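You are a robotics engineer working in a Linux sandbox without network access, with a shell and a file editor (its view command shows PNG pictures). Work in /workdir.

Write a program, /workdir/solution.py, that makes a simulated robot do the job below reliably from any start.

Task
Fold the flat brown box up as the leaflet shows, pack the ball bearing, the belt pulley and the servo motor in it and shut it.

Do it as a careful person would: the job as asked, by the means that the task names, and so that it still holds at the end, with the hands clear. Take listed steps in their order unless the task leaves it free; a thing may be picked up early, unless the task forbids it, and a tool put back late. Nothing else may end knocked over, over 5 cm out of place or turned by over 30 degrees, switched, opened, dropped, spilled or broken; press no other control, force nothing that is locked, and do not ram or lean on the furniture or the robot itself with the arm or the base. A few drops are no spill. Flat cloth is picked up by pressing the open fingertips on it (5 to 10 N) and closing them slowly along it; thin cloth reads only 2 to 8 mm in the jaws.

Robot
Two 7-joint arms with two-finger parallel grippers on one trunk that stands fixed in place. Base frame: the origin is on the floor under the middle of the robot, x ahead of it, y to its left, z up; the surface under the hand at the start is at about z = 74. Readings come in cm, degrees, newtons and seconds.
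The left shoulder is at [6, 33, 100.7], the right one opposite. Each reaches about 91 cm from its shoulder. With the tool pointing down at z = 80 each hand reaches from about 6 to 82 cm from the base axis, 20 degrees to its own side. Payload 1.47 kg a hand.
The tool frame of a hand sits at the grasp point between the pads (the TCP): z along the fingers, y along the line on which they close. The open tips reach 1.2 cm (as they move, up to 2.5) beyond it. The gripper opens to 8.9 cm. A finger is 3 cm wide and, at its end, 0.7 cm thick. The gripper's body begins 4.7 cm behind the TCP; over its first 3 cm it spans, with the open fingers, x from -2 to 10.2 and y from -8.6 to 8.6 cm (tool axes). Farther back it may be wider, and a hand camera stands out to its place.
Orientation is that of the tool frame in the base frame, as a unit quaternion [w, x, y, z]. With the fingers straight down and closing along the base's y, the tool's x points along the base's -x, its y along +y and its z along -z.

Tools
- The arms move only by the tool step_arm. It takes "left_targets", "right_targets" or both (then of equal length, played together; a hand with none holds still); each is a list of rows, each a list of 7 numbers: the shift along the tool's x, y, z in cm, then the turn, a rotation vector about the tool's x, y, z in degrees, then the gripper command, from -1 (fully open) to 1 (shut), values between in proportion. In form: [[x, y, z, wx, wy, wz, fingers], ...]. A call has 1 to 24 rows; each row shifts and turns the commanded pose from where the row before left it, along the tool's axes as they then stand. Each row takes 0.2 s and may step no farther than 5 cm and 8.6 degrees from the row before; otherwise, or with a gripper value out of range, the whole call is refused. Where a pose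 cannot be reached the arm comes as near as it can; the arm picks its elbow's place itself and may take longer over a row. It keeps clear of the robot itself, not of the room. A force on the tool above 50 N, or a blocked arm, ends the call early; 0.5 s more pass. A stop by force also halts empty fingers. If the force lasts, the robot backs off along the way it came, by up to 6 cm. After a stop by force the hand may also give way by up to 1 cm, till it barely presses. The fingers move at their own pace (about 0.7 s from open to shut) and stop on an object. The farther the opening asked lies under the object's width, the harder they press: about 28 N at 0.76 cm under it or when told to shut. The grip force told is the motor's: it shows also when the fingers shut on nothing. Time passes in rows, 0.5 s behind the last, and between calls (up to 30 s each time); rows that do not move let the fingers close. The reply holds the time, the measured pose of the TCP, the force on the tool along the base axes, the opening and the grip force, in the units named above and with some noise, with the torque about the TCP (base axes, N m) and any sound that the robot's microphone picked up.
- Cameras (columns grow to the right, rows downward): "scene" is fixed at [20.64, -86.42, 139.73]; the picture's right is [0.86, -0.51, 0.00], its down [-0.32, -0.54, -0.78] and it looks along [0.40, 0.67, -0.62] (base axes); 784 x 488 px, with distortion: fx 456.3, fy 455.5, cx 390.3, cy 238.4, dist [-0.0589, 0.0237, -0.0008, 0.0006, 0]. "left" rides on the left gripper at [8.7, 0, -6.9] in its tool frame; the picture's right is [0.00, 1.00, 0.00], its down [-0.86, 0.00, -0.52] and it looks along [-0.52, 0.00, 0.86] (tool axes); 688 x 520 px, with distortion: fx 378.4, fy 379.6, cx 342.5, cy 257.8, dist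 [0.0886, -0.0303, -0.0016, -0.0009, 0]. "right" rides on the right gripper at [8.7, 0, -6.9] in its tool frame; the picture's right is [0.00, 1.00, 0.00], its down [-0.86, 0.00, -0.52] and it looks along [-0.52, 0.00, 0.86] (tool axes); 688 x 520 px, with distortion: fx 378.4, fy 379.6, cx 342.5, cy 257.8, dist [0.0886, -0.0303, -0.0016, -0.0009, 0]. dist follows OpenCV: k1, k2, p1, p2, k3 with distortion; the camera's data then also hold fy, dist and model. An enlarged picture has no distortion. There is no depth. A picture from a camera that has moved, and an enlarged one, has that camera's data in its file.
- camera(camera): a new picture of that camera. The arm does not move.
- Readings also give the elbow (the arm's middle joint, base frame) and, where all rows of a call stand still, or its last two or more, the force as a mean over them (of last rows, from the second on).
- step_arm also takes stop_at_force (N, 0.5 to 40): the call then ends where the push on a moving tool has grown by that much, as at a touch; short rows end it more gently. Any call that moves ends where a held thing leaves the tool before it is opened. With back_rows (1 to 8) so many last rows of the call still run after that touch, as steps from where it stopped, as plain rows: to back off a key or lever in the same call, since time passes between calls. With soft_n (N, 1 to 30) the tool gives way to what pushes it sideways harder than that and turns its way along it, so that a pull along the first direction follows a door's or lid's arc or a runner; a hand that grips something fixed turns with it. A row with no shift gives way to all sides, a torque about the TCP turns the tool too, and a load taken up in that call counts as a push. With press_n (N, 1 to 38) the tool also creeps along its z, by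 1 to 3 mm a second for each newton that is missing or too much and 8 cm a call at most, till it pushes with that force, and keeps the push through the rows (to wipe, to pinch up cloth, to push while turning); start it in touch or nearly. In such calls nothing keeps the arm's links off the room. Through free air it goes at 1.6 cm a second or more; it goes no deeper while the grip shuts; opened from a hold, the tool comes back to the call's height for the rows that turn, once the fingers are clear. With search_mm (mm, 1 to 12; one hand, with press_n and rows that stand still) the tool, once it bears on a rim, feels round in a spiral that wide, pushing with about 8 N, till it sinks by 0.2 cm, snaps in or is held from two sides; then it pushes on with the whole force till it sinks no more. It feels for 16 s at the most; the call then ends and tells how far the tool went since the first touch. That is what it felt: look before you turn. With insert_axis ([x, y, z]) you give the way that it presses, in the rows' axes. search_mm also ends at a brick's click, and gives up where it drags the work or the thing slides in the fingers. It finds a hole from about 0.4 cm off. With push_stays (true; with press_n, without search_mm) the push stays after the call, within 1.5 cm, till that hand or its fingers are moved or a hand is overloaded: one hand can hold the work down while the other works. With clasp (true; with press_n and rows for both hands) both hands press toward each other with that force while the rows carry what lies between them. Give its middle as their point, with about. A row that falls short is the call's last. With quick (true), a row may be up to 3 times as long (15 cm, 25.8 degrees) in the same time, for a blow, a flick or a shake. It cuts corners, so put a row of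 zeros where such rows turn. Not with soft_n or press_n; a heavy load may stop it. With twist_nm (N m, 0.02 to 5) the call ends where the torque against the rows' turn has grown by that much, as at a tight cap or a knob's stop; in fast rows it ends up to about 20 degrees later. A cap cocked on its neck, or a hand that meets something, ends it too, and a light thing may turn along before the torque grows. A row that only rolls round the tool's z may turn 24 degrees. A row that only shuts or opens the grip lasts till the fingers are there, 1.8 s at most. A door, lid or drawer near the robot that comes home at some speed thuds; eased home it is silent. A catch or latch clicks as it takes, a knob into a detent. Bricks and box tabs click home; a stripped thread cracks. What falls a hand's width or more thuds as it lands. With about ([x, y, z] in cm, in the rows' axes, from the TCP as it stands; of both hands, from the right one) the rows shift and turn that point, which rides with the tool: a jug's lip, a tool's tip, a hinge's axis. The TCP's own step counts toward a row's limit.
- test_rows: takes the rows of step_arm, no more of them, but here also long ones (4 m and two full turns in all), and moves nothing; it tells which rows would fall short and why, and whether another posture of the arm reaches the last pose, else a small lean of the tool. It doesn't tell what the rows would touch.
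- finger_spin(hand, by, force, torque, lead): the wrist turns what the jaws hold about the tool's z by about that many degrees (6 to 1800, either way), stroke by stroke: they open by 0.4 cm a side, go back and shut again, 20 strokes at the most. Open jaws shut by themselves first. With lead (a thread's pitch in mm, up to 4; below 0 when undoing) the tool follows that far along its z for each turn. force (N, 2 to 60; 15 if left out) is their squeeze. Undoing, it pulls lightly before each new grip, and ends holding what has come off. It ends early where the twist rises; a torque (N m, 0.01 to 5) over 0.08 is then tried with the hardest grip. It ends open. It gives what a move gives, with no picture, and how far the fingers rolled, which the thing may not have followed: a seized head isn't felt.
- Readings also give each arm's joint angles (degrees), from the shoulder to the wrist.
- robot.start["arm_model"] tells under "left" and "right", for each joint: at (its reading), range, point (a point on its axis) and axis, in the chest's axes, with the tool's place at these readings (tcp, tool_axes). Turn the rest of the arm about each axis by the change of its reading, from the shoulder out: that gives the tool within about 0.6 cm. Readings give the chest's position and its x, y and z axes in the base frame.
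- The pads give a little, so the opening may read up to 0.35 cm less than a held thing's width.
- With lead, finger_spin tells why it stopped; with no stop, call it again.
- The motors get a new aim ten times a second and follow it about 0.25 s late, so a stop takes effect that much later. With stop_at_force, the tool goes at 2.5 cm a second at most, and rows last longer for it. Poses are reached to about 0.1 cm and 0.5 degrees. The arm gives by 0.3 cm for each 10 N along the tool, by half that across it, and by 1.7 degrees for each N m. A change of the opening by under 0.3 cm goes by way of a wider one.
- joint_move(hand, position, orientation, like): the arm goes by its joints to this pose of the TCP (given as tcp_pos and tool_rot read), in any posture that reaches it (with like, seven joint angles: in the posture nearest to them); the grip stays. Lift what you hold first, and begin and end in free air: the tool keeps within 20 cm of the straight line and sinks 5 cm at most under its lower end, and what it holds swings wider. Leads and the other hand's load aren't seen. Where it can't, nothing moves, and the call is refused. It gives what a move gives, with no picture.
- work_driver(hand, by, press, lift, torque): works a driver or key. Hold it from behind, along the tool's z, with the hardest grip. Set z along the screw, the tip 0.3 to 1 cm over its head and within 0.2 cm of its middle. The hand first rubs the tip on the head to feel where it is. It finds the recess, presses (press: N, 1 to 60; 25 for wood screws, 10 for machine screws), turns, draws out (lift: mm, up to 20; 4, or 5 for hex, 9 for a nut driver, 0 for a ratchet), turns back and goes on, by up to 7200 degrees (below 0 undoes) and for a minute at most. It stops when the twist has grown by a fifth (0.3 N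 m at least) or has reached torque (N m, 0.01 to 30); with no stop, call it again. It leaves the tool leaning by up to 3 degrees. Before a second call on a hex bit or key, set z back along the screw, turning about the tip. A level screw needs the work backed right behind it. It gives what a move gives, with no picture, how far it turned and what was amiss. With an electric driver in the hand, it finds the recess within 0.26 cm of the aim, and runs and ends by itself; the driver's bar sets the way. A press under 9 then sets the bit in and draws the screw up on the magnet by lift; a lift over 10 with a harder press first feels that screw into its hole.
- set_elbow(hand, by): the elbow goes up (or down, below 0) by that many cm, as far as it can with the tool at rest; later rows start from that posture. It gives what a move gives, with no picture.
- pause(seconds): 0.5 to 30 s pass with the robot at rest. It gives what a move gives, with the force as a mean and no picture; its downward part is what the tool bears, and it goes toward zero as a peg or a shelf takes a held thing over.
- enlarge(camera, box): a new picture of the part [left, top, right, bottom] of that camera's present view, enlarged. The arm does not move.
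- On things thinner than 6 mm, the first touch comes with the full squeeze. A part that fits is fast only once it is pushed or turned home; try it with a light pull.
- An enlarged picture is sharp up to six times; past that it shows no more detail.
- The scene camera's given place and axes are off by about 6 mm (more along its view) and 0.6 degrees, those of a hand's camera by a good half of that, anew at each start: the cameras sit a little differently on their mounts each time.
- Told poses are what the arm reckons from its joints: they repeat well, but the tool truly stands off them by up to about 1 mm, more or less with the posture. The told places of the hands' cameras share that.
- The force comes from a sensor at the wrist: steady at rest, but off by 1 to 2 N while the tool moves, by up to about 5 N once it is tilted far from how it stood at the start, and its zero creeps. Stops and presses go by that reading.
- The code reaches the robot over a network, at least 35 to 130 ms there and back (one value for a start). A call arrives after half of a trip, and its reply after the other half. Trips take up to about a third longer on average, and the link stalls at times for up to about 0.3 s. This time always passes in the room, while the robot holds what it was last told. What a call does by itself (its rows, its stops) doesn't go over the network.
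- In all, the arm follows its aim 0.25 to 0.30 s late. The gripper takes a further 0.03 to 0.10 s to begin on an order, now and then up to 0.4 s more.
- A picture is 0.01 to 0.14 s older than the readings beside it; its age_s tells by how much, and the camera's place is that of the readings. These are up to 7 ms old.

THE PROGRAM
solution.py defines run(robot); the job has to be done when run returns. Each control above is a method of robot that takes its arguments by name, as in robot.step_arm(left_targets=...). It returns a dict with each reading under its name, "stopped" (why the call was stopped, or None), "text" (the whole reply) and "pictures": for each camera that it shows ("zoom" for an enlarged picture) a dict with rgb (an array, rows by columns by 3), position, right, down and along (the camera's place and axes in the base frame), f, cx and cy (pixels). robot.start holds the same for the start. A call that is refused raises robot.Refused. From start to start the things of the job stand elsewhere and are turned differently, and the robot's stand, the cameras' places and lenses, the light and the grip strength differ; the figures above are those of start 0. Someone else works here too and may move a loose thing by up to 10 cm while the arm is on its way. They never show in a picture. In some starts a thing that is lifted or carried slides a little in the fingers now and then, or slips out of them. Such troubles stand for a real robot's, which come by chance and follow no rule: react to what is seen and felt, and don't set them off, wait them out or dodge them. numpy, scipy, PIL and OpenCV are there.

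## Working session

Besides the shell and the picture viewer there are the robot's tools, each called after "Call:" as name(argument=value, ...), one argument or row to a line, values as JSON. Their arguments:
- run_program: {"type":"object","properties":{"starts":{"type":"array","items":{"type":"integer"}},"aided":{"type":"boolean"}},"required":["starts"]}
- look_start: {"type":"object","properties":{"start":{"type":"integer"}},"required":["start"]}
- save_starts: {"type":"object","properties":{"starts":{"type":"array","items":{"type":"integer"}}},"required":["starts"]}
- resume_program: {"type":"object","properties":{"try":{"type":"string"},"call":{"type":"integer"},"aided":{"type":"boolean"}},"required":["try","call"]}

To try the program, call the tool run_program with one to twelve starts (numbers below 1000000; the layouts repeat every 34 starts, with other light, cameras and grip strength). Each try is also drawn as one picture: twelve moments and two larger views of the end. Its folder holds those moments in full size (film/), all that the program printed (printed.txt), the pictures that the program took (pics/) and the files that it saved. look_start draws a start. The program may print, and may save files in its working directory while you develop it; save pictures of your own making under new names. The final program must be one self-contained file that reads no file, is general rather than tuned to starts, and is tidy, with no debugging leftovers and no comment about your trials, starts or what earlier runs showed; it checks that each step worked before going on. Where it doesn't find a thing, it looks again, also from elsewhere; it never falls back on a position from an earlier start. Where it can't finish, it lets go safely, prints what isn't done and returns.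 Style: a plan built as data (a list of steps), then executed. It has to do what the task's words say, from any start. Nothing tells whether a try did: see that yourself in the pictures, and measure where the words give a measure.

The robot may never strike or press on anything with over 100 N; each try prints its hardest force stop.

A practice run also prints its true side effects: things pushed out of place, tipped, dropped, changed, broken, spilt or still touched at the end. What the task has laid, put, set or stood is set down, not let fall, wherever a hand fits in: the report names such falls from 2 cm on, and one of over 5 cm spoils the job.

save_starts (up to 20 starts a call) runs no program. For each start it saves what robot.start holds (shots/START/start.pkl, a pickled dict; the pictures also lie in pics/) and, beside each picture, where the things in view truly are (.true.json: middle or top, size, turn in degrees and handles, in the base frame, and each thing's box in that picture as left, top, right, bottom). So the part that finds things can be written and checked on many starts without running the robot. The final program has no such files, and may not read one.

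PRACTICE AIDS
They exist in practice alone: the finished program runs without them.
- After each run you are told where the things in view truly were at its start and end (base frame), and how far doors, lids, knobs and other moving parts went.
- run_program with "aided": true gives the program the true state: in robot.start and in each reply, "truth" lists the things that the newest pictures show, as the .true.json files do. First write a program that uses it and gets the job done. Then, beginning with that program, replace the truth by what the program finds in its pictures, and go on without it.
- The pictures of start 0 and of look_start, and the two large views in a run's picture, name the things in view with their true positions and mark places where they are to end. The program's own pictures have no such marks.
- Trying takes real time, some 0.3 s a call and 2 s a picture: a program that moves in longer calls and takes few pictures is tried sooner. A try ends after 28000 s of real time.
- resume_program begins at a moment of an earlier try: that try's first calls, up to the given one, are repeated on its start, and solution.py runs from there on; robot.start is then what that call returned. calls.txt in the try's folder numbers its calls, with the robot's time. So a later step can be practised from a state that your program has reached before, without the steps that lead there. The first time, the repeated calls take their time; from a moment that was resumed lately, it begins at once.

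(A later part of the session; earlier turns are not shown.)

```bash
cd /workdir; ./sm 067
```

```text
--- 067_start1
[0] place [51.0 -17.0 74.0] box [56.0 -27.8 74.0] 4
[3]   39 press L[0.86 2.56 0.46]F[6.5 -1.0 31.1] box[-0.2 0.8 0.1]-0/0 STOP stopped in row 11 (left hand): the arm was blocked (hand on something outside)
[3]   40 press L[0.89 2.58 0.48]F[6.3 -1.1 31.1] STOP stopped in row 11 (left hand): the arm was blocked (hand on something outside)
[3] Trouble in 'fold up the near side': stopped in row 11 (left hand): the arm was blocked (hand on something outside); the commanded pose is now the measured one
[3] see 2 1.00 d[ 0.04 -0.74] 0.21 Sn=-9/0
[3]   57 press L[0.98 2.45 0.45]F[6.2 -0.8 31.2] STOP stopped in row 11 (left hand): the arm was blocked (hand on something outside)
[3]   58 press L[1.00 2.44 0.45]F[7.1 -2.4 31.2] STOP stopped in row 11 (left hand): the arm was blocked (hand on something outside)
[3] Trouble in 'fold up the near side': stopped in row 11 (left hand): the arm was blocked (hand on something outside); the commanded pose is now the measured one
[3] see 2 1.00 d[-0.01 -0.71] 0.18 Sn=-10/0
[3]   75 press L[0.98 2.42 0.46]F[7.3 -2.0 30.4] STOP stopped in row 11 (left hand): the arm was blocked (hand on something outside)
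[3]   76 press L[0.95 2.45 0.48]F[6.7 -3.1 30.9] box[-0.1 0.7 0.1]-0/0 STOP stopped in row 11 (left hand): the arm was blocked (hand on something outside)
[3] Trouble in 'fold up the near side': stopped in row 11 (left hand): the arm was blocked (hand on something outside); the commanded pose is now the measured one
[3] see 2 1.00 d[ 0.08 -0.80] 0.10 Sn=-9/0
[3] Not done: fold up the near side; slide the blank to the work place; calibrate the camera; fold up the far side; turn the ears in; lift the front; roll the front wall over the ears and lock it; slide the tray to the left; raise the
[3] END {'ball bearing': '[-5.8 46.5 0.9]', 'belt pulley': '[7.1 45.1 0.9]', 'servo motor': '[16.5 39.2 0.9]'}
worst pose error 0
--- 067_start15
[0] place [51.0 -17.0 74.0] box [55.2 -31.4 74.0] 15
[3]   59 press L[1.00 2.43 0.49]F[6.4 -0.0 31.4] STOP stopped in row 11 (left hand): the arm was blocked (hand on something outside)
[3]   60 press L[0.95 2.43 0.53]F[6.4 -0.0 31.5] box[-0.1 -0.0 0.1]0/0 STOP stopped in row 11 (left hand): the arm was blocked (hand on something outside)
[3] Trouble in 'fold up the near side': stopped in row 11 (left hand): the arm was blocked (hand on something outside); the commanded pose is now the measured one
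[3] see 2 1.00 d[ 0.15 -0.11] 0.69 Sn=-7/0
[3]   77 press L[0.91 2.46 0.50]F[6.2 -0.3 31.6] box[-0.1 0.1 0.1]-1/0 STOP stopped in row 11 (left hand): the arm was blocked (hand on something outside)
[3]   78 press L[0.93 2.40 0.53]F[6.4 -0.3 31.5] box[-0.2 0.0 0.1]-1/0 STOP stopped in row 11 (left hand): the arm was blocked (hand on something outside)
[3] Trouble in 'fold up the near side': stopped in row 11 (left hand): the arm was blocked (hand on something outside); the commanded pose is now the measured one
[3] see 2 1.00 d[ 0.14 -0.07] 0.70 Sn=-6/0
[3]   95 press L[1.00 2.50 0.49]F[5.9 -0.2 31.8] STOP stopped in row 11 (left hand): the arm was blocked (hand on something outside)
[3]   96 press L[1.02 2.46 0.52]F[5.7 0.2 31.6] box[-0.1 -0.0 0.1]-1/0 STOP stopped in row 11 (left hand): the arm was blocked (hand on something outside)
[3] Trouble in 'fold up the near side': stopped in row 11 (left hand): the arm was blocked (hand on something outside); the commanded pose is now the measured one
[3] see 2 1.00 d[ 0.08 -0.03] 0.70 Sn=-7/0
[3] Not done: fold up the near side; slide the blank to the work place; calibrate the camera; fold up the far side; turn the ears in; lift the front; roll the front wall over the ears and lock it; slide the tray to the left; raise the
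[3] END {'ball bearing': '[-5.7 34.3 0.9]', 'belt pulley': '[9.0 31.5 0.9]', 'servo motor': '[18.3 29.7 0.9]'}
worst pose error 0
--- 067_start2
[0] place [51.0 -17.0 74.0] box [52.6 -8.2 74.0] -7
[1] Trouble in 'move the parts out of the way': the belt pulley isn't between the jaws
[1]   31 mv L[1.60 26.23 3.50] pulley[64.0 15.0 74.9]/0 STOP stopped in row 5 (left hand): the held thing left the tool
[1] Trouble in 'move the parts out of the way': stopped in row 5 (left hand): the held thing left the tool; the commanded pose is now the measured one
[1] see 2 1.00 d[ 0.24 -0.11] -0.48
[1] see 2 1.00 d[ 0.25 -0.12] -0.50
[3]   80 press L[0.93 2.47 0.54]F[-1.6 -0.3 3.4] w1.40 box[-0.5 0.3 0.1]1/0 STOP stopped in row 3 (left hand): the force on the tool passed its limit at 50 N (the readings are from after the
[3] stops so far: 1, the hardest at 50 N
[3] Trouble in 'fold up the near side': stopped in row 3 (left hand): the force on the tool passed its limit at 50 N (the readings are from after the stop); the commanded pose is now the measured one
[11]   276 press L[-0.07 -18.43 0.55]F[6.4 -1.7 28.2] STOP stopped in row 10 (left hand): the arm was blocked (hand on something outside)
[15] see 3 0.97 d[ 0.07 -0.20] -0.39 LID=87/91
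[15] The box is folded, packed and shut.
[15] END Sf=89 Sn=89 Eff=90 Efn=90 Ebf=90 Ebn=90 FW=90 WT=78 IW=101 BW=90 LID=91 Wf=91 Wn=90 FL=89 {'ball bearing': '[-5.4 1.1 1.2]', 'belt pulley': '[0.2 -1.2 1.2]', 'servo motor': '[5.7 1.1 1.2]'}
worst pose error 0.2
--- 067_start30
[0] place [51.0 -17.0 74.0] box [59.0 -8.8 74.0] -28
[1] Trouble in 'move the parts out of the way': the servo motor isn't between the jaws
[1] see 2 1.00 d[-0.15 -0.19] 0.18
[5] see 3 0.99 d[-0.03 0.01] 0.17 LID=5/0 [-0.00 -0.02 -0.54 0.13 0.01 0.00]
[8] see 2 0.98 d[-0.02 -0.11] -0.55 IW=5/12
[11]   244 mv L[0.31 1.90 14.74]F[-1.3 2.9 2.7] R[-0.11 -27.45 0.51]F[-0.9 -1.2 2.7] box[0.6 -4.4 7.5]-2/57 Sf=88 Sn=88 WT=78 IW=101 LID=2 STOP stopped in row 12 (left hand): the force on the tool passed its limit at 
[11] stops so far: 1, the hardest at 50 N
[11] Trouble in 'raise the back wall and fold the lid's wings and flap': stopped in row 12 (left hand): the force on the tool passed its limit at 50 N (the readings are from after the stop); the commanded pose is now the measured one
[11] see 2 1.00 d[ 0.10 -0.02] -0.30 FL=13/0
[11]   257 mv L[-0.81 -15.82 16.33] box[-0.1 0.0 0.1]0/0 !left hand out of reach, approached as far as the arm can: row 15 (row 15: the arm would meet the other arm; short by 2.8 cm and 2.0 degrees)
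[11] Trouble in 'raise the back wall and fold the lid's wings and flap': a hand can't reach where it should
[11] see 2 1.00 d[ 0.13 0.02] -0.34 Wf=-6/0
[11]   277 press L[-0.09 -18.53 0.57]F[7.0 -3.6 27.8] box[-0.1 -0.2 2.1]0/13 STOP stopped in row 10 (left hand): the arm was blocked (hand on something outside)
[11]   278 press L[-0.13 -18.49 0.61]F[7.6 -3.4 27.6] STOP stopped in row 10 (left hand): the arm was blocked (hand on something outside)
[11] Trouble in 'raise the back wall and fold the lid's wings and flap': stopped in row 10 (left hand): the arm was blocked (hand on something outside); the commanded pose is now the measured one
[11] see 2 1.00 d[ 0.10 -0.02] -0.30 Wf=-6/0
[11] Not done: raise the back wall and fold the lid's wings and flap; pack the ball bearing; pack the belt pulley; pack the servo motor; shut the lid
[11] END Sf=88 Sn=89 Eff=90 Efn=90 Ebf=79 Ebn=79 FW=90 WT=78 IW=101 BW=13 LID=1 {'ball bearing': '[-1.3 37.3 0.9]', 'belt pulley': '[12.1 29.6 0.9]', 'servo motor': '[20.6 34.1 0.9]'}
worst pose error 0.17
--- 067_start5
[0] place [51.0 -17.0 74.0] box [49.6 -14.1 74.0] 26
[9] see 2 0.99 d[-0.12 -0.11] 0.31 WT=76/57 IW=103/36
[9] see 2 0.99 d[-0.14 -0.04] -0.51
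[11]   275 press L[-0.02 -18.53 0.58]F[7.9 -2.8 27.4] box[0.6 -1.3 4.3]-1/29 STOP stopped in row 10 (left hand): the arm was blocked (hand on something outside)
[11] see 2 1.00 d[-0.19 -0.04] 0.14 WT=79/71 IW=100/108
[12] see 2 1.00 d[-0.17 -0.07] 0.03 WT=79/71 IW=100/108
[13] see 2 1.00 d[-0.19 -0.06] 0.13 WT=78/71 IW=100/108
[14] see 2 1.00 d[-0.19 -0.04] 0.10 WT=78/71 IW=100/108
[15] see 3 0.98 d[-0.09 -0.29] -0.11 WT=108/72
[15] The box is folded, packed and shut.
[15] END Sf=89 Sn=89 Eff=90 Efn=90 Ebf=90 Ebn=90 FW=90 WT=72 IW=107 BW=90 LID=91 Wf=90 Wn=90 FL=90 {'ball bearing': '[-5.6 1.1 1.2]', 'belt pulley': '[-0.2 -1.3 1.2]', 'servo motor': '[5.4 1.2 1.2]'}
worst pose error 0.29
--- 067_start9
[0] place [51.0 -17.0 74.0] box [62.1 -28.0 74.0] -10
[3]   59 press L[0.95 2.48 0.49]F[8.5 -3.1 31.9] STOP stopped in row 11 (left hand): the arm was blocked (hand on something outside)
[3]   60 press L[0.87 2.50 0.49]F[10.1 -3.8 30.8] box[-0.6 -0.7 0.2]-1/0 STOP stopped in row 11 (left hand): the arm was blocked (hand on something outside)
[3] Trouble in 'fold up the near side': stopped in row 11 (left hand): the arm was blocked (hand on something outside); the commanded pose is now the measured one
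[3] see 2 0.98 d[ 0.58 0.71] 0.46 Sn=7/0
[3]   77 press L[1.04 2.49 0.51]F[9.3 -4.2 31.3] STOP stopped in row 11 (left hand): the arm was blocked (hand on something outside)
[3]   78 press L[1.03 2.49 0.53]F[10.0 -3.4 31.0] STOP stopped in row 11 (left hand): the arm was blocked (hand on something outside)
[3] Trouble in 'fold up the near side': stopped in row 11 (left hand): the arm was blocked (hand on something outside); the commanded pose is now the measured one
[3] see 2 0.98 d[ 0.55 0.69] 0.44 Sn=7/0
[3]   95 press L[0.85 2.66 0.50]F[7.8 -2.3 33.7] box[-0.7 -0.6 0.1]-0/0 STOP stopped in row 10 (left hand): the force on the tool passed its limit at 50 N (the readings are from after the
[3] stops so far: 5, the hardest at 50 N
[3] Trouble in 'fold up the near side': stopped in row 10 (left hand): the force on the tool passed its limit at 50 N (the readings are from after the stop); the commanded pose is now the measured one
[3] see 2 0.98 d[ 0.59 0.69] 0.44 Sn=7/0
[3] Not done: fold up the near side; slide the blank to the work place; calibrate the camera; fold up the far side; turn the ears in; lift the front; roll the front wall over the ears and lock it; slide the tray to the left; raise the
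[3] END {'ball bearing': '[-12.2 30.5 0.9]', 'belt pulley': '[9.2 35.1 0.9]', 'servo motor': '[-3.0 32.7 0.9]'}
worst pose error 0
```

```bash
cd /workdir; awk '/^== 9/,/^== 10/' runs/067_start5/log.txt | cut -c1-150 | sed 's/STOP.*held thing.*/left/' | grep -v 'jm '; echo; awk '/^== 11/,/^Trouble/' runs/067_start30/log.txt | cut -c1-190 | grep -v '^left\|^right\|^chest' | head -19;  grep -A14 '^244 ' runs/067_start30/log.txt | grep 'joint\|torque'; grep -B6 -A1 '^ 80 ' runs/067_start2/log.txt | cut -c1-150
```

```text
== 9 roll the front wall over the ears and lock it 348.6
151 mv R[10.88 -2.27 9.94] w5.01 box[0.1 0.1 0.1]0/0 
152 touch R[10.95 -1.96 2.14] w5.01 
153 mv R[10.16 -1.99 2.30]F[0.6 -0.9 1.6] w0.27/25N box[0.0 0.2 0.1]0/0 Sf=90 Eff=87 FW=42
154 mv L[-9.15 19.51 13.09] w8.55 box[-0.1 0.2 0.1]0/0 Eff=86
155 touch L[-9.22 19.53 5.12] w8.55 
156 mv L[-9.24 17.51 5.23] w8.55 
157 mv L[-9.03 13.85 5.89] q[37,15,11,130,-41,26,172] w8.55 Eff=88 FW=59 WT=16
158 mv L[-8.67 8.64 6.15]F[0.2 1.8 0.2] q[81,22,-28,125,-34,22,175] w8.55 box[-0.1 -0.1 0.2]1/0 Sn=71 Eff=90 Efn=95 FW=90 WT=20 IW=10
159 mv L[-6.44 8.49 6.30]F[-3.4 2.4 2.5] q[82,25,-31,123,-28,20,168] w8.64/2N box[0.1 -0.0 0.1]0/0 Sn=89 Efn=90 WT=22 IW=11
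160 mv L[-6.35 7.16 5.65]F[-3.1 6.0 4.5] q[78,27,-27,119,-22,23,164] w8.73/3N R[10.28 -2.33 2.31]F[2.8 -4.4 1.7] w0.33/25N box[0.1 -0.3 0.1]1/0 Sn=90 
161 mv L[-6.38 6.51 5.51]F[-1.3 0.1 3.2] w8.67/2N box[0.1 -0.3 0.2]1/0 Sn=89 WT=48 IW=16 left
162 mv L[-6.43 5.92 3.93]F[0.1 5.3 10.5] w8.79/6N R[10.27 -2.42 2.30]F[-0.2 -3.1 -0.5] w0.33/24N box[0.1 -0.4 0.1]1/0 Sn=90 WT=76 IW=14
163 mv L[-8.73 5.52 3.90]F[6.7 -0.1 10.6] q[78,29,-24,118,-20,23,164] w8.85/8N R[10.06 -2.19 2.31]F[-4.3 -1.6 1.0] w0.33/25N box[-0.2 -0.5 0.1]2/0 Sf=
164 mv L[-7.88 7.59 3.56]F[1.8 1.8 7.2] w8.79/5N WT=87
165 mv L[-5.54 7.93 3.08]F[-2.4 0.7 5.9] w8.67 box[0.2 -0.4 0.2]1/0 Sf=90 WT=90 IW=13
166 mv L[-5.49 6.76 3.51]F[-2.0 -1.3 7.6] w5.43/4N box[0.1 -0.3 0.2]0/0 Sn=90 FW=88 WT=97 IW=16
167 mv L[-5.47 6.70 3.53]F[-2.6 -3.3 13.3] w4.77/7N WT=98 IW=23
168 mv L[-5.48 6.83 3.03]F[-5.7 1.4 17.9] w4.20/10N FW=89 IW=53
169 mv L[-5.47 6.85 2.53]F[-4.8 -2.3 20.2] w4.17/15N IW=62 BW=-1
170 mv L[-5.44 6.91 1.96]F[-5.7 -2.0 21.9] w4.29/21N BW=0
171 mv L[-5.41 7.23 1.92]F[0.2 -9.7 16.2] w4.32/21N box[0.1 -0.0 0.2]-1/0 
172 mv L[-5.36 7.43 2.30]F[0.1 -10.2 15.6] w4.47/22N R[10.13 -1.99 2.35]F[-1.2 4.1 0.2] w0.33/25N box[0.1 0.3 0.2]-1/0 BW=-1
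173 mv L[-5.37 7.54 1.90]F[-0.6 -5.3 17.1] w4.32/20N WT=97 BW=0
174 mv L[-5.35 7.42 2.26]F[0.2 -9.2 15.5] w4.53/21N BW=-1
175 mv L[-5.36 7.56 1.88]F[-1.7 -3.9 18.1] w4.32/21N IW=63 BW=0
176 mv L[-5.35 7.43 2.26]F[-0.3 -9.4 15.9] w4.56/22N BW=-1
177 mv L[-5.34 7.57 1.85]F[-1.6 -5.3 16.5] w4.35/21N BW=0
178 mv L[-5.32 8.40 6.90] box[0.1 -0.5 0.2]0/0 Sn=74 Eff=87 Efn=79 FW=48 WT=63 IW=38 Wf=1 left
179 mv L[-5.54 8.17 7.61] WT=59 IW=37
180 mv L[-5.40 8.21 7.49] WT=60
181 touch L[-5.42 8.20 6.93] Efn=80 FW=49 WT=64 IW=38
182 mv L[-5.46 8.20 8.89] Efn=79 WT=57 IW=36
183 mv L[3.47 8.22 7.55] FW=50 WT=59
184 touch L[3.51 8.20 6.94]F[0.3 0.4 1.6] Efn=81 FW=51 WT=63 IW=37
185 mv L[3.54 8.23 8.98] Efn=79 FW=50 WT=57 IW=36
186 mv L[3.52 8.22 14.90] 
187 mv R[10.39 -3.24 11.34] w3.00 box[0.0 -0.5 0.1]0/0 Sf=72 Eff=80
188 mv L[3.57 8.23 19.28] w8.88 
190 mv R[10.44 -3.26 19.39] w8.85 
see 2 0.99 d[-0.12 -0.11]  0.31 WT=76/57 IW=103/36
195 mv R[10.86 -1.97 10.01]F[-0.5 -1.3 -0.8] w4.95 box[0.1 0.1 0.1]-0/0 
196 touch R[10.84 -2.06 2.17] w4.95 
197 mv R[10.18 -1.93 2.27] w0.27/26N box[0.0 0.1 0.1]1/0 Sf=90 Eff=87 FW=49
198 mv L[-9.32 19.61 12.94] w8.61 box[0.0 0.0 0.1]1/0 
199 touch L[-9.21 19.53 5.30] w8.61 box[0.0 0.0 0.2]1/0 
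200 mv L[-9.16 17.49 5.15] w8.61 box[0.0 0.0 0.1]1/0 
201 mv L[-8.92 13.81 5.91] q[37,16,11,129,-41,27,173] w8.61 
202 mv L[-8.64 8.46 6.15] q[81,23,-28,124,-33,22,175] w8.61 box[0.0 0.0 0.2]1/0 FW=51 WT=58
203 mv L[-6.31 8.46 6.16] q[81,26,-30,122,-27,21,168] w8.61 box[0.1 0.1 0.2]-0/0 Sn=90 Efn=88 FW=49 WT=57
204 mv L[-6.31 6.89 5.48]F[-1.8 1.7 1.6] q[77,28,-25,117,-21,24,163] w8.64/2N box[0.1 0.0 0.1]1/0 Sn=91 Eff=88 FW=53 WT=64 IW=38
205 mv L[-6.46 5.88 4.63]F[-0.8 1.4 1.8] w8.64/2N box[0.0 0.0 0.1]1/0 Sn=87 Efn=86 FW=57 WT=70 IW=41
206 mv L[-6.63 5.40 3.90]F[1.7 -0.1 6.1] w8.73/4N Sn=90 Eff=89 Efn=91 FW=62 WT=71 IW=45
207 mv L[-9.05 5.35 3.84]F[5.4 0.3 7.7] q[78,30,-24,117,-19,24,165] w8.79/6N R[10.07 -1.85 2.30]F[-3.4 0.2 0.9] w0.33/25N box[-0.1 0.1 0.1]1/0 Eff=90 
208 mv L[-8.21 7.34 3.42]F[-1.0 1.2 5.0] w8.67/2N box[0.1 -0.1 0.1]1/0 Sf=91 Sn=91 Eff=102 Efn=101 FW=73 WT=68 IW=46
209 mv L[-5.55 7.78 3.08]F[-1.2 0.7 2.4] w8.67/1N box[0.1 0.0 0.1]1/0 Sf=90 Sn=92 Eff=89 Efn=106 FW=79 WT=69 IW=44
210 mv L[-5.48 6.85 3.50]F[-1.3 2.8 5.9] w5.19/3N Efn=107 FW=80 WT=68 IW=46
211 mv L[-5.47 6.87 3.39]F[-1.8 0.4 8.7] w4.95/16N R[10.21 -1.99 2.28]F[1.7 -2.6 -0.3] w0.27/25N box[0.1 0.0 0.2]1/0 Efn=105 FW=81 WT=52 IW=65
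212 mv L[-5.49 6.80 3.41]F[-6.5 5.0 23.1] w4.56/25N FW=85 WT=30 IW=90
213 mv L[-5.47 6.69 3.46]F[-9.8 8.8 34.2] w4.20/26N Eff=90 FW=89 WT=14 IW=108
214 mv L[-5.46 6.33 3.29]F[-9.2 3.8 39.7] w5.04/26N Eff=93 FW=91 WT=11 IW=112
215 mv L[-5.48 6.82 3.13]F[-7.3 -1.9 36.6] w3.81/24N Eff=98 Efn=100 WT=17 IW=114
216 mv L[-5.60 8.48 0.42] w0.93/28N box[0.0 0.2 0.2]-0/0 Sn=88 Eff=90 Efn=90 FW=90 WT=70 IW=110 left
217 mv L[-5.63 8.36 0.81]F[1.7 -1.4 -6.1] w1.41/28N R[10.17 -1.69 2.59]F[-2.2 0.5 4.4] w0.33/25N box[0.0 0.3 0.6]-0/2 WT=68 IW=112 BW=-2
218 mv L[-5.52 8.23 0.64]F[-1.5 3.0 -2.2] w0.96/28N R[10.30 -2.04 2.34]F[0.6 -3.7 0.6] w0.33/25N box[0.1 -0.1 0.3]1/0 Sf=91 Sn=89 WT=75 IW=105 BW=0
219 mv L[-5.59 8.25 0.95]F[1.5 -0.6 -4.4] w1.41/28N R[10.21 -1.77 2.60]F[-1.3 -1.0 4.4] w0.33/25N box[0.0 0.2 0.7]1/3 WT=72 IW=108 BW=-2
220 mv L[-5.55 8.17 0.69]F[-1.6 3.6 -0.4] w0.96/28N R[10.26 -2.11 2.31]F[1.5 -4.3 -0.3] w0.33/24N box[0.1 -0.1 0.3]1/1 WT=76 IW=104 BW=0
221 mv L[-5.54 8.21 0.99]F[0.5 0.0 -3.3] w1.41/28N R[10.21 -1.80 2.64]F[-1.2 -1.4 4.6] w0.33/25N box[0.0 0.1 0.8]-0/3 WT=71 IW=109 BW=-2
222 mv L[-5.54 8.15 0.66]F[-1.7 4.2 -0.5] w0.96/28N R[10.25 -2.04 2.29]F[1.4 -4.5 -0.8] w0.33/25N box[0.1 -0.1 0.3]1/1 WT=76 IW=104 BW=0
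223 mv L[-5.54 8.12 7.54] box[0.0 0.1 0.2]1/0 Sf=90 Sn=88 WT=75
224 mv L[-5.43 8.17 7.44] 
225 touch L[-5.48 8.13 5.75] Sn=89 WT=76 IW=103
226 mv L[-5.50 8.26 7.75] 
227 mv L[3.48 8.11 7.51] 
228 touch L[3.52 8.17 5.77] 
229 mv L[3.40 8.19 7.67] 
230 mv L[3.50 8.15 13.69] 
231 mv R[10.08 -1.84 11.38] w3.00 box[0.0 0.1 0.1]1/0 
232 mv L[3.46 8.22 19.31] w8.88 
234 mv R[10.15 -1.95 19.19] w8.88 
see 2 0.99 d[-0.14 -0.04] -0.51 
== 10 slide the tray to the left 510.6

== 11 raise the back wall and fold the lid's wings and flap 508.1
229 mv L[0.02 11.21 10.08] box[-0.0 -0.0 0.2]0/0 
230 touch L[-0.07 11.07 7.94] 
231 mv R[-0.06 -27.01 9.97]F[-0.7 -1.4 -0.7] 
232 touch R[-0.01 -26.99 1.39] 
233 touch R[-0.01 -27.00 0.53] 
234 press R[-0.04 -27.00 0.36]F[2.7 -3.1 19.2] 
235 mv L[0.00 11.16 2.99] 
236 touch L[-0.01 11.09 0.57] 
237 touch L[-0.05 11.10 0.02] 
238 mv L[0.04 11.13 0.13] 
239 touch L[0.08 10.39 0.16] IW=98
240 mv L[-0.02 10.37 0.02]F[-3.2 5.5 4.3] 
241 mv L[-0.02 10.33 0.02]F[-2.3 6.4 4.2] box[-0.0 -0.0 0.1]0/0 
242 mv L[-0.08 10.01 3.36]F[-1.0 4.6 0.1] box[-0.0 -0.1 2.0]0/10 LID=5
243 mv L[-0.02 9.12 6.67]F[-1.8 9.8 2.3] box[-0.0 -0.6 3.8]0/20 LID=7
244 mv L[0.31 1.90 14.74]F[-1.3 2.9 2.7] R[-0.11 -27.45 0.51]F[-0.9 -1.2 2.7] box[0.6 -4.4 7.5]-2/57 Sf=88 Sn=88 WT=78 IW=101 LID=2 STOP stopped in row 12 (left hand): the force on the tool 
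time: 546.3
stops so far: 1, the hardest at 50 N
left_wrist_torque: [0.05, -0.03, -0.04]
left_joint angles: [29.7, 25.3, 11.8, 93.1, -6.1, 62.4, 133.1]
right_wrist_torque: [0.25, 0.02, -0.03]
 74 mv R[-17.01 0.01 1.53]F[-17.6 0.6 -0.2] Sn=16
 75 mv R[-16.60 -0.00 2.55]F[-20.6 -0.8 5.2] Sn=28
 76 mv R[-15.89 0.02 3.60]F[-18.0 -3.1 9.6] Sn=42
 77 mv R[-18.37 0.06 0.29] Sn=17
 78 mv R[-8.53 -4.96 2.70]F[-9.5 0.1 10.7] Sn=144 Efn=-19 Ebn=-19
 79 mv R[-14.22 -4.95 10.71] Sn=73 Efn=-6 Ebn=-6
 80 press L[0.93 2.47 0.54]F[-1.6 -0.3 3.4] w1.40 box[-0.5 0.3 0.1]1/0  STOP stopped in row 3 (left hand): the force on the tool passed its limit at 5
time: 167.7
```

```bash
cd /workdir; ls; ls src dev; wc -l src/*; cat mk.sh; cat src/a_motion.py
```

```text
dev
geo.py
lg
mk.sh
pics
runs
shots
sm
solution.py
src
src_049
src_062
start0
summ.py
v
dev:
e1.py
e2.py
e3.py
e4.py
e5.py
kin.py
lib.py
o2.py
outline.py
pk.py
sheet.py
sheet2.py
st.py
t1.py
t2.py
t3.py
t4.py
t5.py
t6.py
t7.py
top.py
v.py
x.py

src:
a_motion.py
b_sight.py
c_fold.py
d_pack.py
e_plan.py
z_dev.py
  237 src/a_motion.py
  316 src/b_sight.py
  360 src/c_fold.py
  128 src/d_pack.py
  194 src/e_plan.py
  103 src/z_dev.py
 1338 total
#!/bin/bash
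# mk.sh final | mk.sh "dev args" [extra.py]
cd /workdir; cat src/[a-y]*_*.py > solution.py
if [ "$1" != final ]; then cat src/z_dev.py >> solution.py; if [ -n "$2" ]; then cat $2 >> solution.py; fi; echo "def run(robot): dev(robot,$1)" >> solution.py; fi
python -c "import solution"; rm -f log.txt
import re
from collections import namedtuple
from contextlib import suppress
from functools import partial

import cv2
import numpy as np
from scipy.spatial.distance import cdist
from scipy.spatial.transform import Rotation

HANDS = ("left", "right")
SHOULDERS = {"left": np.array([6.0, 33.0, 100.7]), "right": np.array([6.0, -33.0, 100.7])}
TABLE = 74.0
JAW_SPAN = 8.9
PAD = 1.5  # half a finger's width
REACH = 69.5  # level distance from a shoulder at which the wrist still moves freely
GIVE = 0.038  # cm that a hand strays outward for each newton it presses down
UP = np.array([0.0, 0.0, 1.0])


class Failed(Exception):
    """A step could not be done."""


def turn(axis, degrees):
    """Rotation matrix for a turn about an axis."""
    axis = np.asarray(axis, float)
    return cv2.Rodrigues(np.radians(degrees) * axis / np.linalg.norm(axis))[0]


def heading(degrees):
    """Level unit vector."""
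    return np.array([np.cos(np.radians(degrees)), np.sin(np.radians(degrees)), 0.0])


def down(yaw=0.0, lean=0.0, toward=0.0):
    """Tool pointing down, its camera toward `yaw`, its wrist leaning by `lean` toward `toward`."""
    return turn(heading(toward + 90), lean) @ turn(UP, yaw) @ np.diag([1.0, -1.0, -1.0])


def finger_length(opening):
    """How far the fingertips stand out beyond the TCP."""
    return np.sqrt(5.5 ** 2 - (opening / 2 - 0.85) ** 2) - 3.0


def outward(hand, aim):
    """Level direction from a hand's shoulder to an aim."""
    way = (aim.tcp - SHOULDERS[hand]) * [1, 1, 0]
    return way / np.linalg.norm(way)


def bearing_of(vector):
    return np.degrees(np.arctan2(vector[1], vector[0]))


def wrist_bend(hand, aim):
    """How far the wrist is turned from having the camera on the side away from the shoulder."""
    return (bearing_of(aim.rot[:, 0]) - bearing_of(outward(hand, aim)) + 180) % 360 - 180


def wrist_turn(hand, aim):
    """The tool's yaw, counted so that the wrist never has to turn the camera through the direction of its shoulder."""
    return bearing_of(outward(hand, aim)) + wrist_bend(hand, aim)


def arm_line(hand, aim):
    """Points along an arm as seen from above, from its shoulder to its wrist."""
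    return np.linspace(SHOULDERS[hand], aim.tip - 27 * aim.rot[:, 2], 30)[:, :2]


def in_reach(hand, aim):
    line = arm_line(hand, aim)
    return np.linalg.norm(line[-1] - line[0]) <= REACH


def arm_gap(aims):
    """How near the two arms come to each other, as seen from above."""
    left, right = (arm_line(hand, aims[hand]) for hand in HANDS)
    return np.linalg.norm(left[:, None] - right, axis=-1).min()


class Aim:
    """A pose of a hand, given by the point between its fingertips, and the opening of its jaws."""

    def __init__(self, tip, rot, opening=0.0):
        self.tip, self.rot, self.opening = np.asarray(tip, float), rot, opening
        self.tcp = self.tip - finger_length(opening) * rot[:, 2]

    @classmethod
    def at_tcp(cls, tcp, rot, opening):
        return cls(tcp + finger_length(opening) * rot[:, 2], rot, opening)

    def shifted(self, by):
        return Aim(self.tip + by, self.rot, self.opening)

    def raised(self, by):
        return self.shifted(by * UP)

    def opened(self, opening):
        return Aim(self.tip, self.rot, opening)


class Arms:
    """Moves the hands along paths of aims and keeps track of what they were last told."""

    def __init__(self, robot):
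        self.robot, self.reply = robot, robot.start
        self.told, self.opening, self.strain, self.clicks = {}, {}, {}, 0
        for hand in HANDS:
            self.told[hand] = self.pose(hand)
            self.opening[hand] = self.width(hand) if self.width(hand) > 0.4 else 0.0

    def pose(self, hand):
        w, x, y, z = self.reply[hand + "_tool_rot"]
        return np.array(self.reply[hand + "_tcp_pos"], float), Rotation.from_quat([x, y, z, w]).as_matrix()

    def width(self, hand):
        return self.reply[hand + "_width"]

    def force(self, hand):
        return np.array(self.reply.get(hand + "_mean force", self.reply[hand + "_wrist_force"]), float)

    def here(self, hand):
        """Where the hand is, as an aim."""
        return Aim.at_tcp(*self.pose(hand), self.opening[hand])

    def call(self, control, **arguments):
        self.reply = getattr(self.robot, control)(**arguments)
        self.clicks += sum(line.count("click") for line in self.reply["text"].splitlines() if line.startswith("heard"))
        return self.reply

    def divide(self, paths, step, swing):
        """Cuts the paths into equally many aims, each within a row's reach of the one before."""
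        stops = {hand: [] for hand in paths}
        last = {hand: self.told[hand] for hand in paths}
        for index in range(max(map(len, paths.values()))):
            aims = {hand: path[min(index, len(path) - 1)] for hand, path in paths.items()}
            shifts = {hand: aim.tcp - last[hand][0] for hand, aim in aims.items()}
            turns = {hand: Rotation.from_matrix(last[hand][1].T @ aim.rot).as_rotvec() for hand, aim in aims.items()}
            count = int(np.ceil(max(max(np.linalg.norm(shifts[hand]) / step, np.degrees(np.linalg.norm(turns[hand])) / swing)
                                    for hand in aims) - 1e-6)) or 1
            for hand, aim in aims.items():
                for share in np.linspace(0, 1, count + 1)[1:]:
                    rot = last[hand][1] @ Rotation.from_rotvec(share * turns[hand]).as_matrix()
                    stops[hand].append(Aim.at_tcp(last[hand][0] + share * shifts[hand], rot, aim.opening))
                last[hand] = aim.tcp, aim.rot
        return stops

    def rows(self, hand, aims):
        rows, (tcp, rot) = [], self.told[hand]
        for aim in aims:
            spin = Rotation.from_matrix(rot.T @ aim.rot).as_rotvec(degrees=True)
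            rows.append([float(value) for value in (*(rot.T @ (aim.tcp - tcp)), *spin, 1 - 2 * aim.opening / JAW_SPAN)])
            tcp, rot = aim.tcp, aim.rot
        return rows

    def move(self, paths, step=4.0, swing=8.0, free=False, carrying=False, **options):
        """Plays one path a hand, together. Returns the stop by touch, if one was asked for and came."""
        paths = {hand: path if isinstance(path, list) else [path] for hand, path in paths.items()}
        self.strain = {hand: strain for hand, strain in self.strain.items() if hand not in paths}
        while all(paths.values()):
            paths = self.divide(paths, step, swing)
            done = min(24, *map(len, paths.values()))
            reply = self.call("step_arm", **{hand + "_targets": self.rows(hand, path[:done]) for hand, path in paths.items()},
                              **options)
            stopped = reply["stopped"]
            if any(float(short) > 0.6 for short in re.findall(r"short by ([\d.]+) cm", reply["text"])):
                self.told = {hand: self.pose(hand) for hand in HANDS}
                raise Failed("a hand can't reach where it should")
            emptied = re.search(r"row (\d+).*left the tool", stopped or "")
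            if emptied:
                done = min(done, int(emptied.group(1)))
            for hand, path in paths.items():
                adrift = stopped or "out of reach" in reply["text"] or "press_n" in options or (free and done == len(path))
                self.opening[hand] = path[done - 1].opening
                self.told[hand] = self.pose(hand) if adrift else (path[done - 1].tcp, path[done - 1].rot)
            if stopped and not emptied and "stop_at_force" in options and "limit" not in stopped:
                return stopped
            if stopped and (carrying or not emptied):
                self.told = {hand: self.pose(hand) for hand in HANDS}
                raise Failed(stopped)
            paths = {hand: path[done:] for hand, path in paths.items()}
        return None

    def swing_to(self, hand, aim):
        """Goes through free air by the joints, into a posture with the elbow up."""
        side, azimuth = 1 if hand == "left" else -1, bearing_of(outward(hand, aim))
        like = [-side * azimuth, 10, 0, 110, 0, 60, side * wrist_bend(hand, aim)]
        x, y, z, w = Rotation.from_matrix(aim.rot).as_quat()
        self.call("joint_move", hand=hand, position=[float(value) for value in aim.tcp],
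                  orientation=[float(w), float(x), float(y), float(z)], like=[float(value) for value in like])
        self.told[hand] = self.pose(hand)

    def touch(self, hand, aim, force=3.0, step=0.15):
        """Creeps toward the aim. Returns where the hand met something, or None."""
        stopped = self.move({hand: aim}, step=step, stop_at_force=force)
        return self.here(hand) if stopped else None

    def press(self, hand, force, pull=(0, 0, 0), tries=2):
        """From a touch, presses straight down until the hand is next moved, straining sideways by `pull` cm."""
        aim = Aim.at_tcp(*self.told[hand], self.opening[hand])
        strain = pull - GIVE * force * outward(hand, aim)
        try:
            self.move({hand: [aim.shifted(strain - self.strain.get(hand, 0))] * 4}, step=0.25, press_n=force, push_stays=True,
                      insert_axis=[float(value) for value in aim.rot.T @ -UP])
            self.strain[hand] = strain
        except Failed as trouble:
            if tries == 1 or "blocked" not in str(trouble):
                raise
            self.press(hand, force, pull, tries - 1)

    def rise(self, hand, by, step=2.5):
        """Lifts the hand straight up into free air, easing off first if it presses."""
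        if hand in self.strain:
            self.press(hand, 6)
        self.told[hand] = self.pose(hand)
        self.move({hand: self.here(hand).raised(by)}, step=step, free=True)

    def route(self, hand, aim, height):
        """A path at a safe height to above the aim, the wrist turning the way that its joint allows."""
        start = self.here(hand)
        twist = wrist_turn(hand, aim) - wrist_turn(hand, start)
        tilt = Rotation.from_matrix(turn(UP, -twist) @ aim.rot @ start.rot.T).as_rotvec()
        first, last = (end.raised(max(0.0, TABLE + height - end.tip[2])) for end in (start, aim))
        count = int(max(abs(twist) / 40, 1)) + 1
        return [Aim(first.tip + share * (last.tip - first.tip),
                    turn(UP, share * twist) @ Rotation.from_rotvec(share * tilt).as_matrix() @ start.rot, aim.opening)
                for share in np.linspace(0, 1, count + 1)]

    def travel(self, hand, aim, height=10, carrying=False):
        """Takes the hand through free air to above its aim, and then carefully down."""
        self.told[hand] = self.pose(hand)
        path = self.route(hand, aim, height)
        self.move({hand: path}, free=True, carrying=carrying)
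        lower = path[-1].tip[2] > aim.tip[2] + 0.01
        if lower and self.move({hand: aim}, step=2.0, free=True, carrying=carrying, stop_at_force=8):
            raise Failed(f"the {hand} hand met something on its way down")
```

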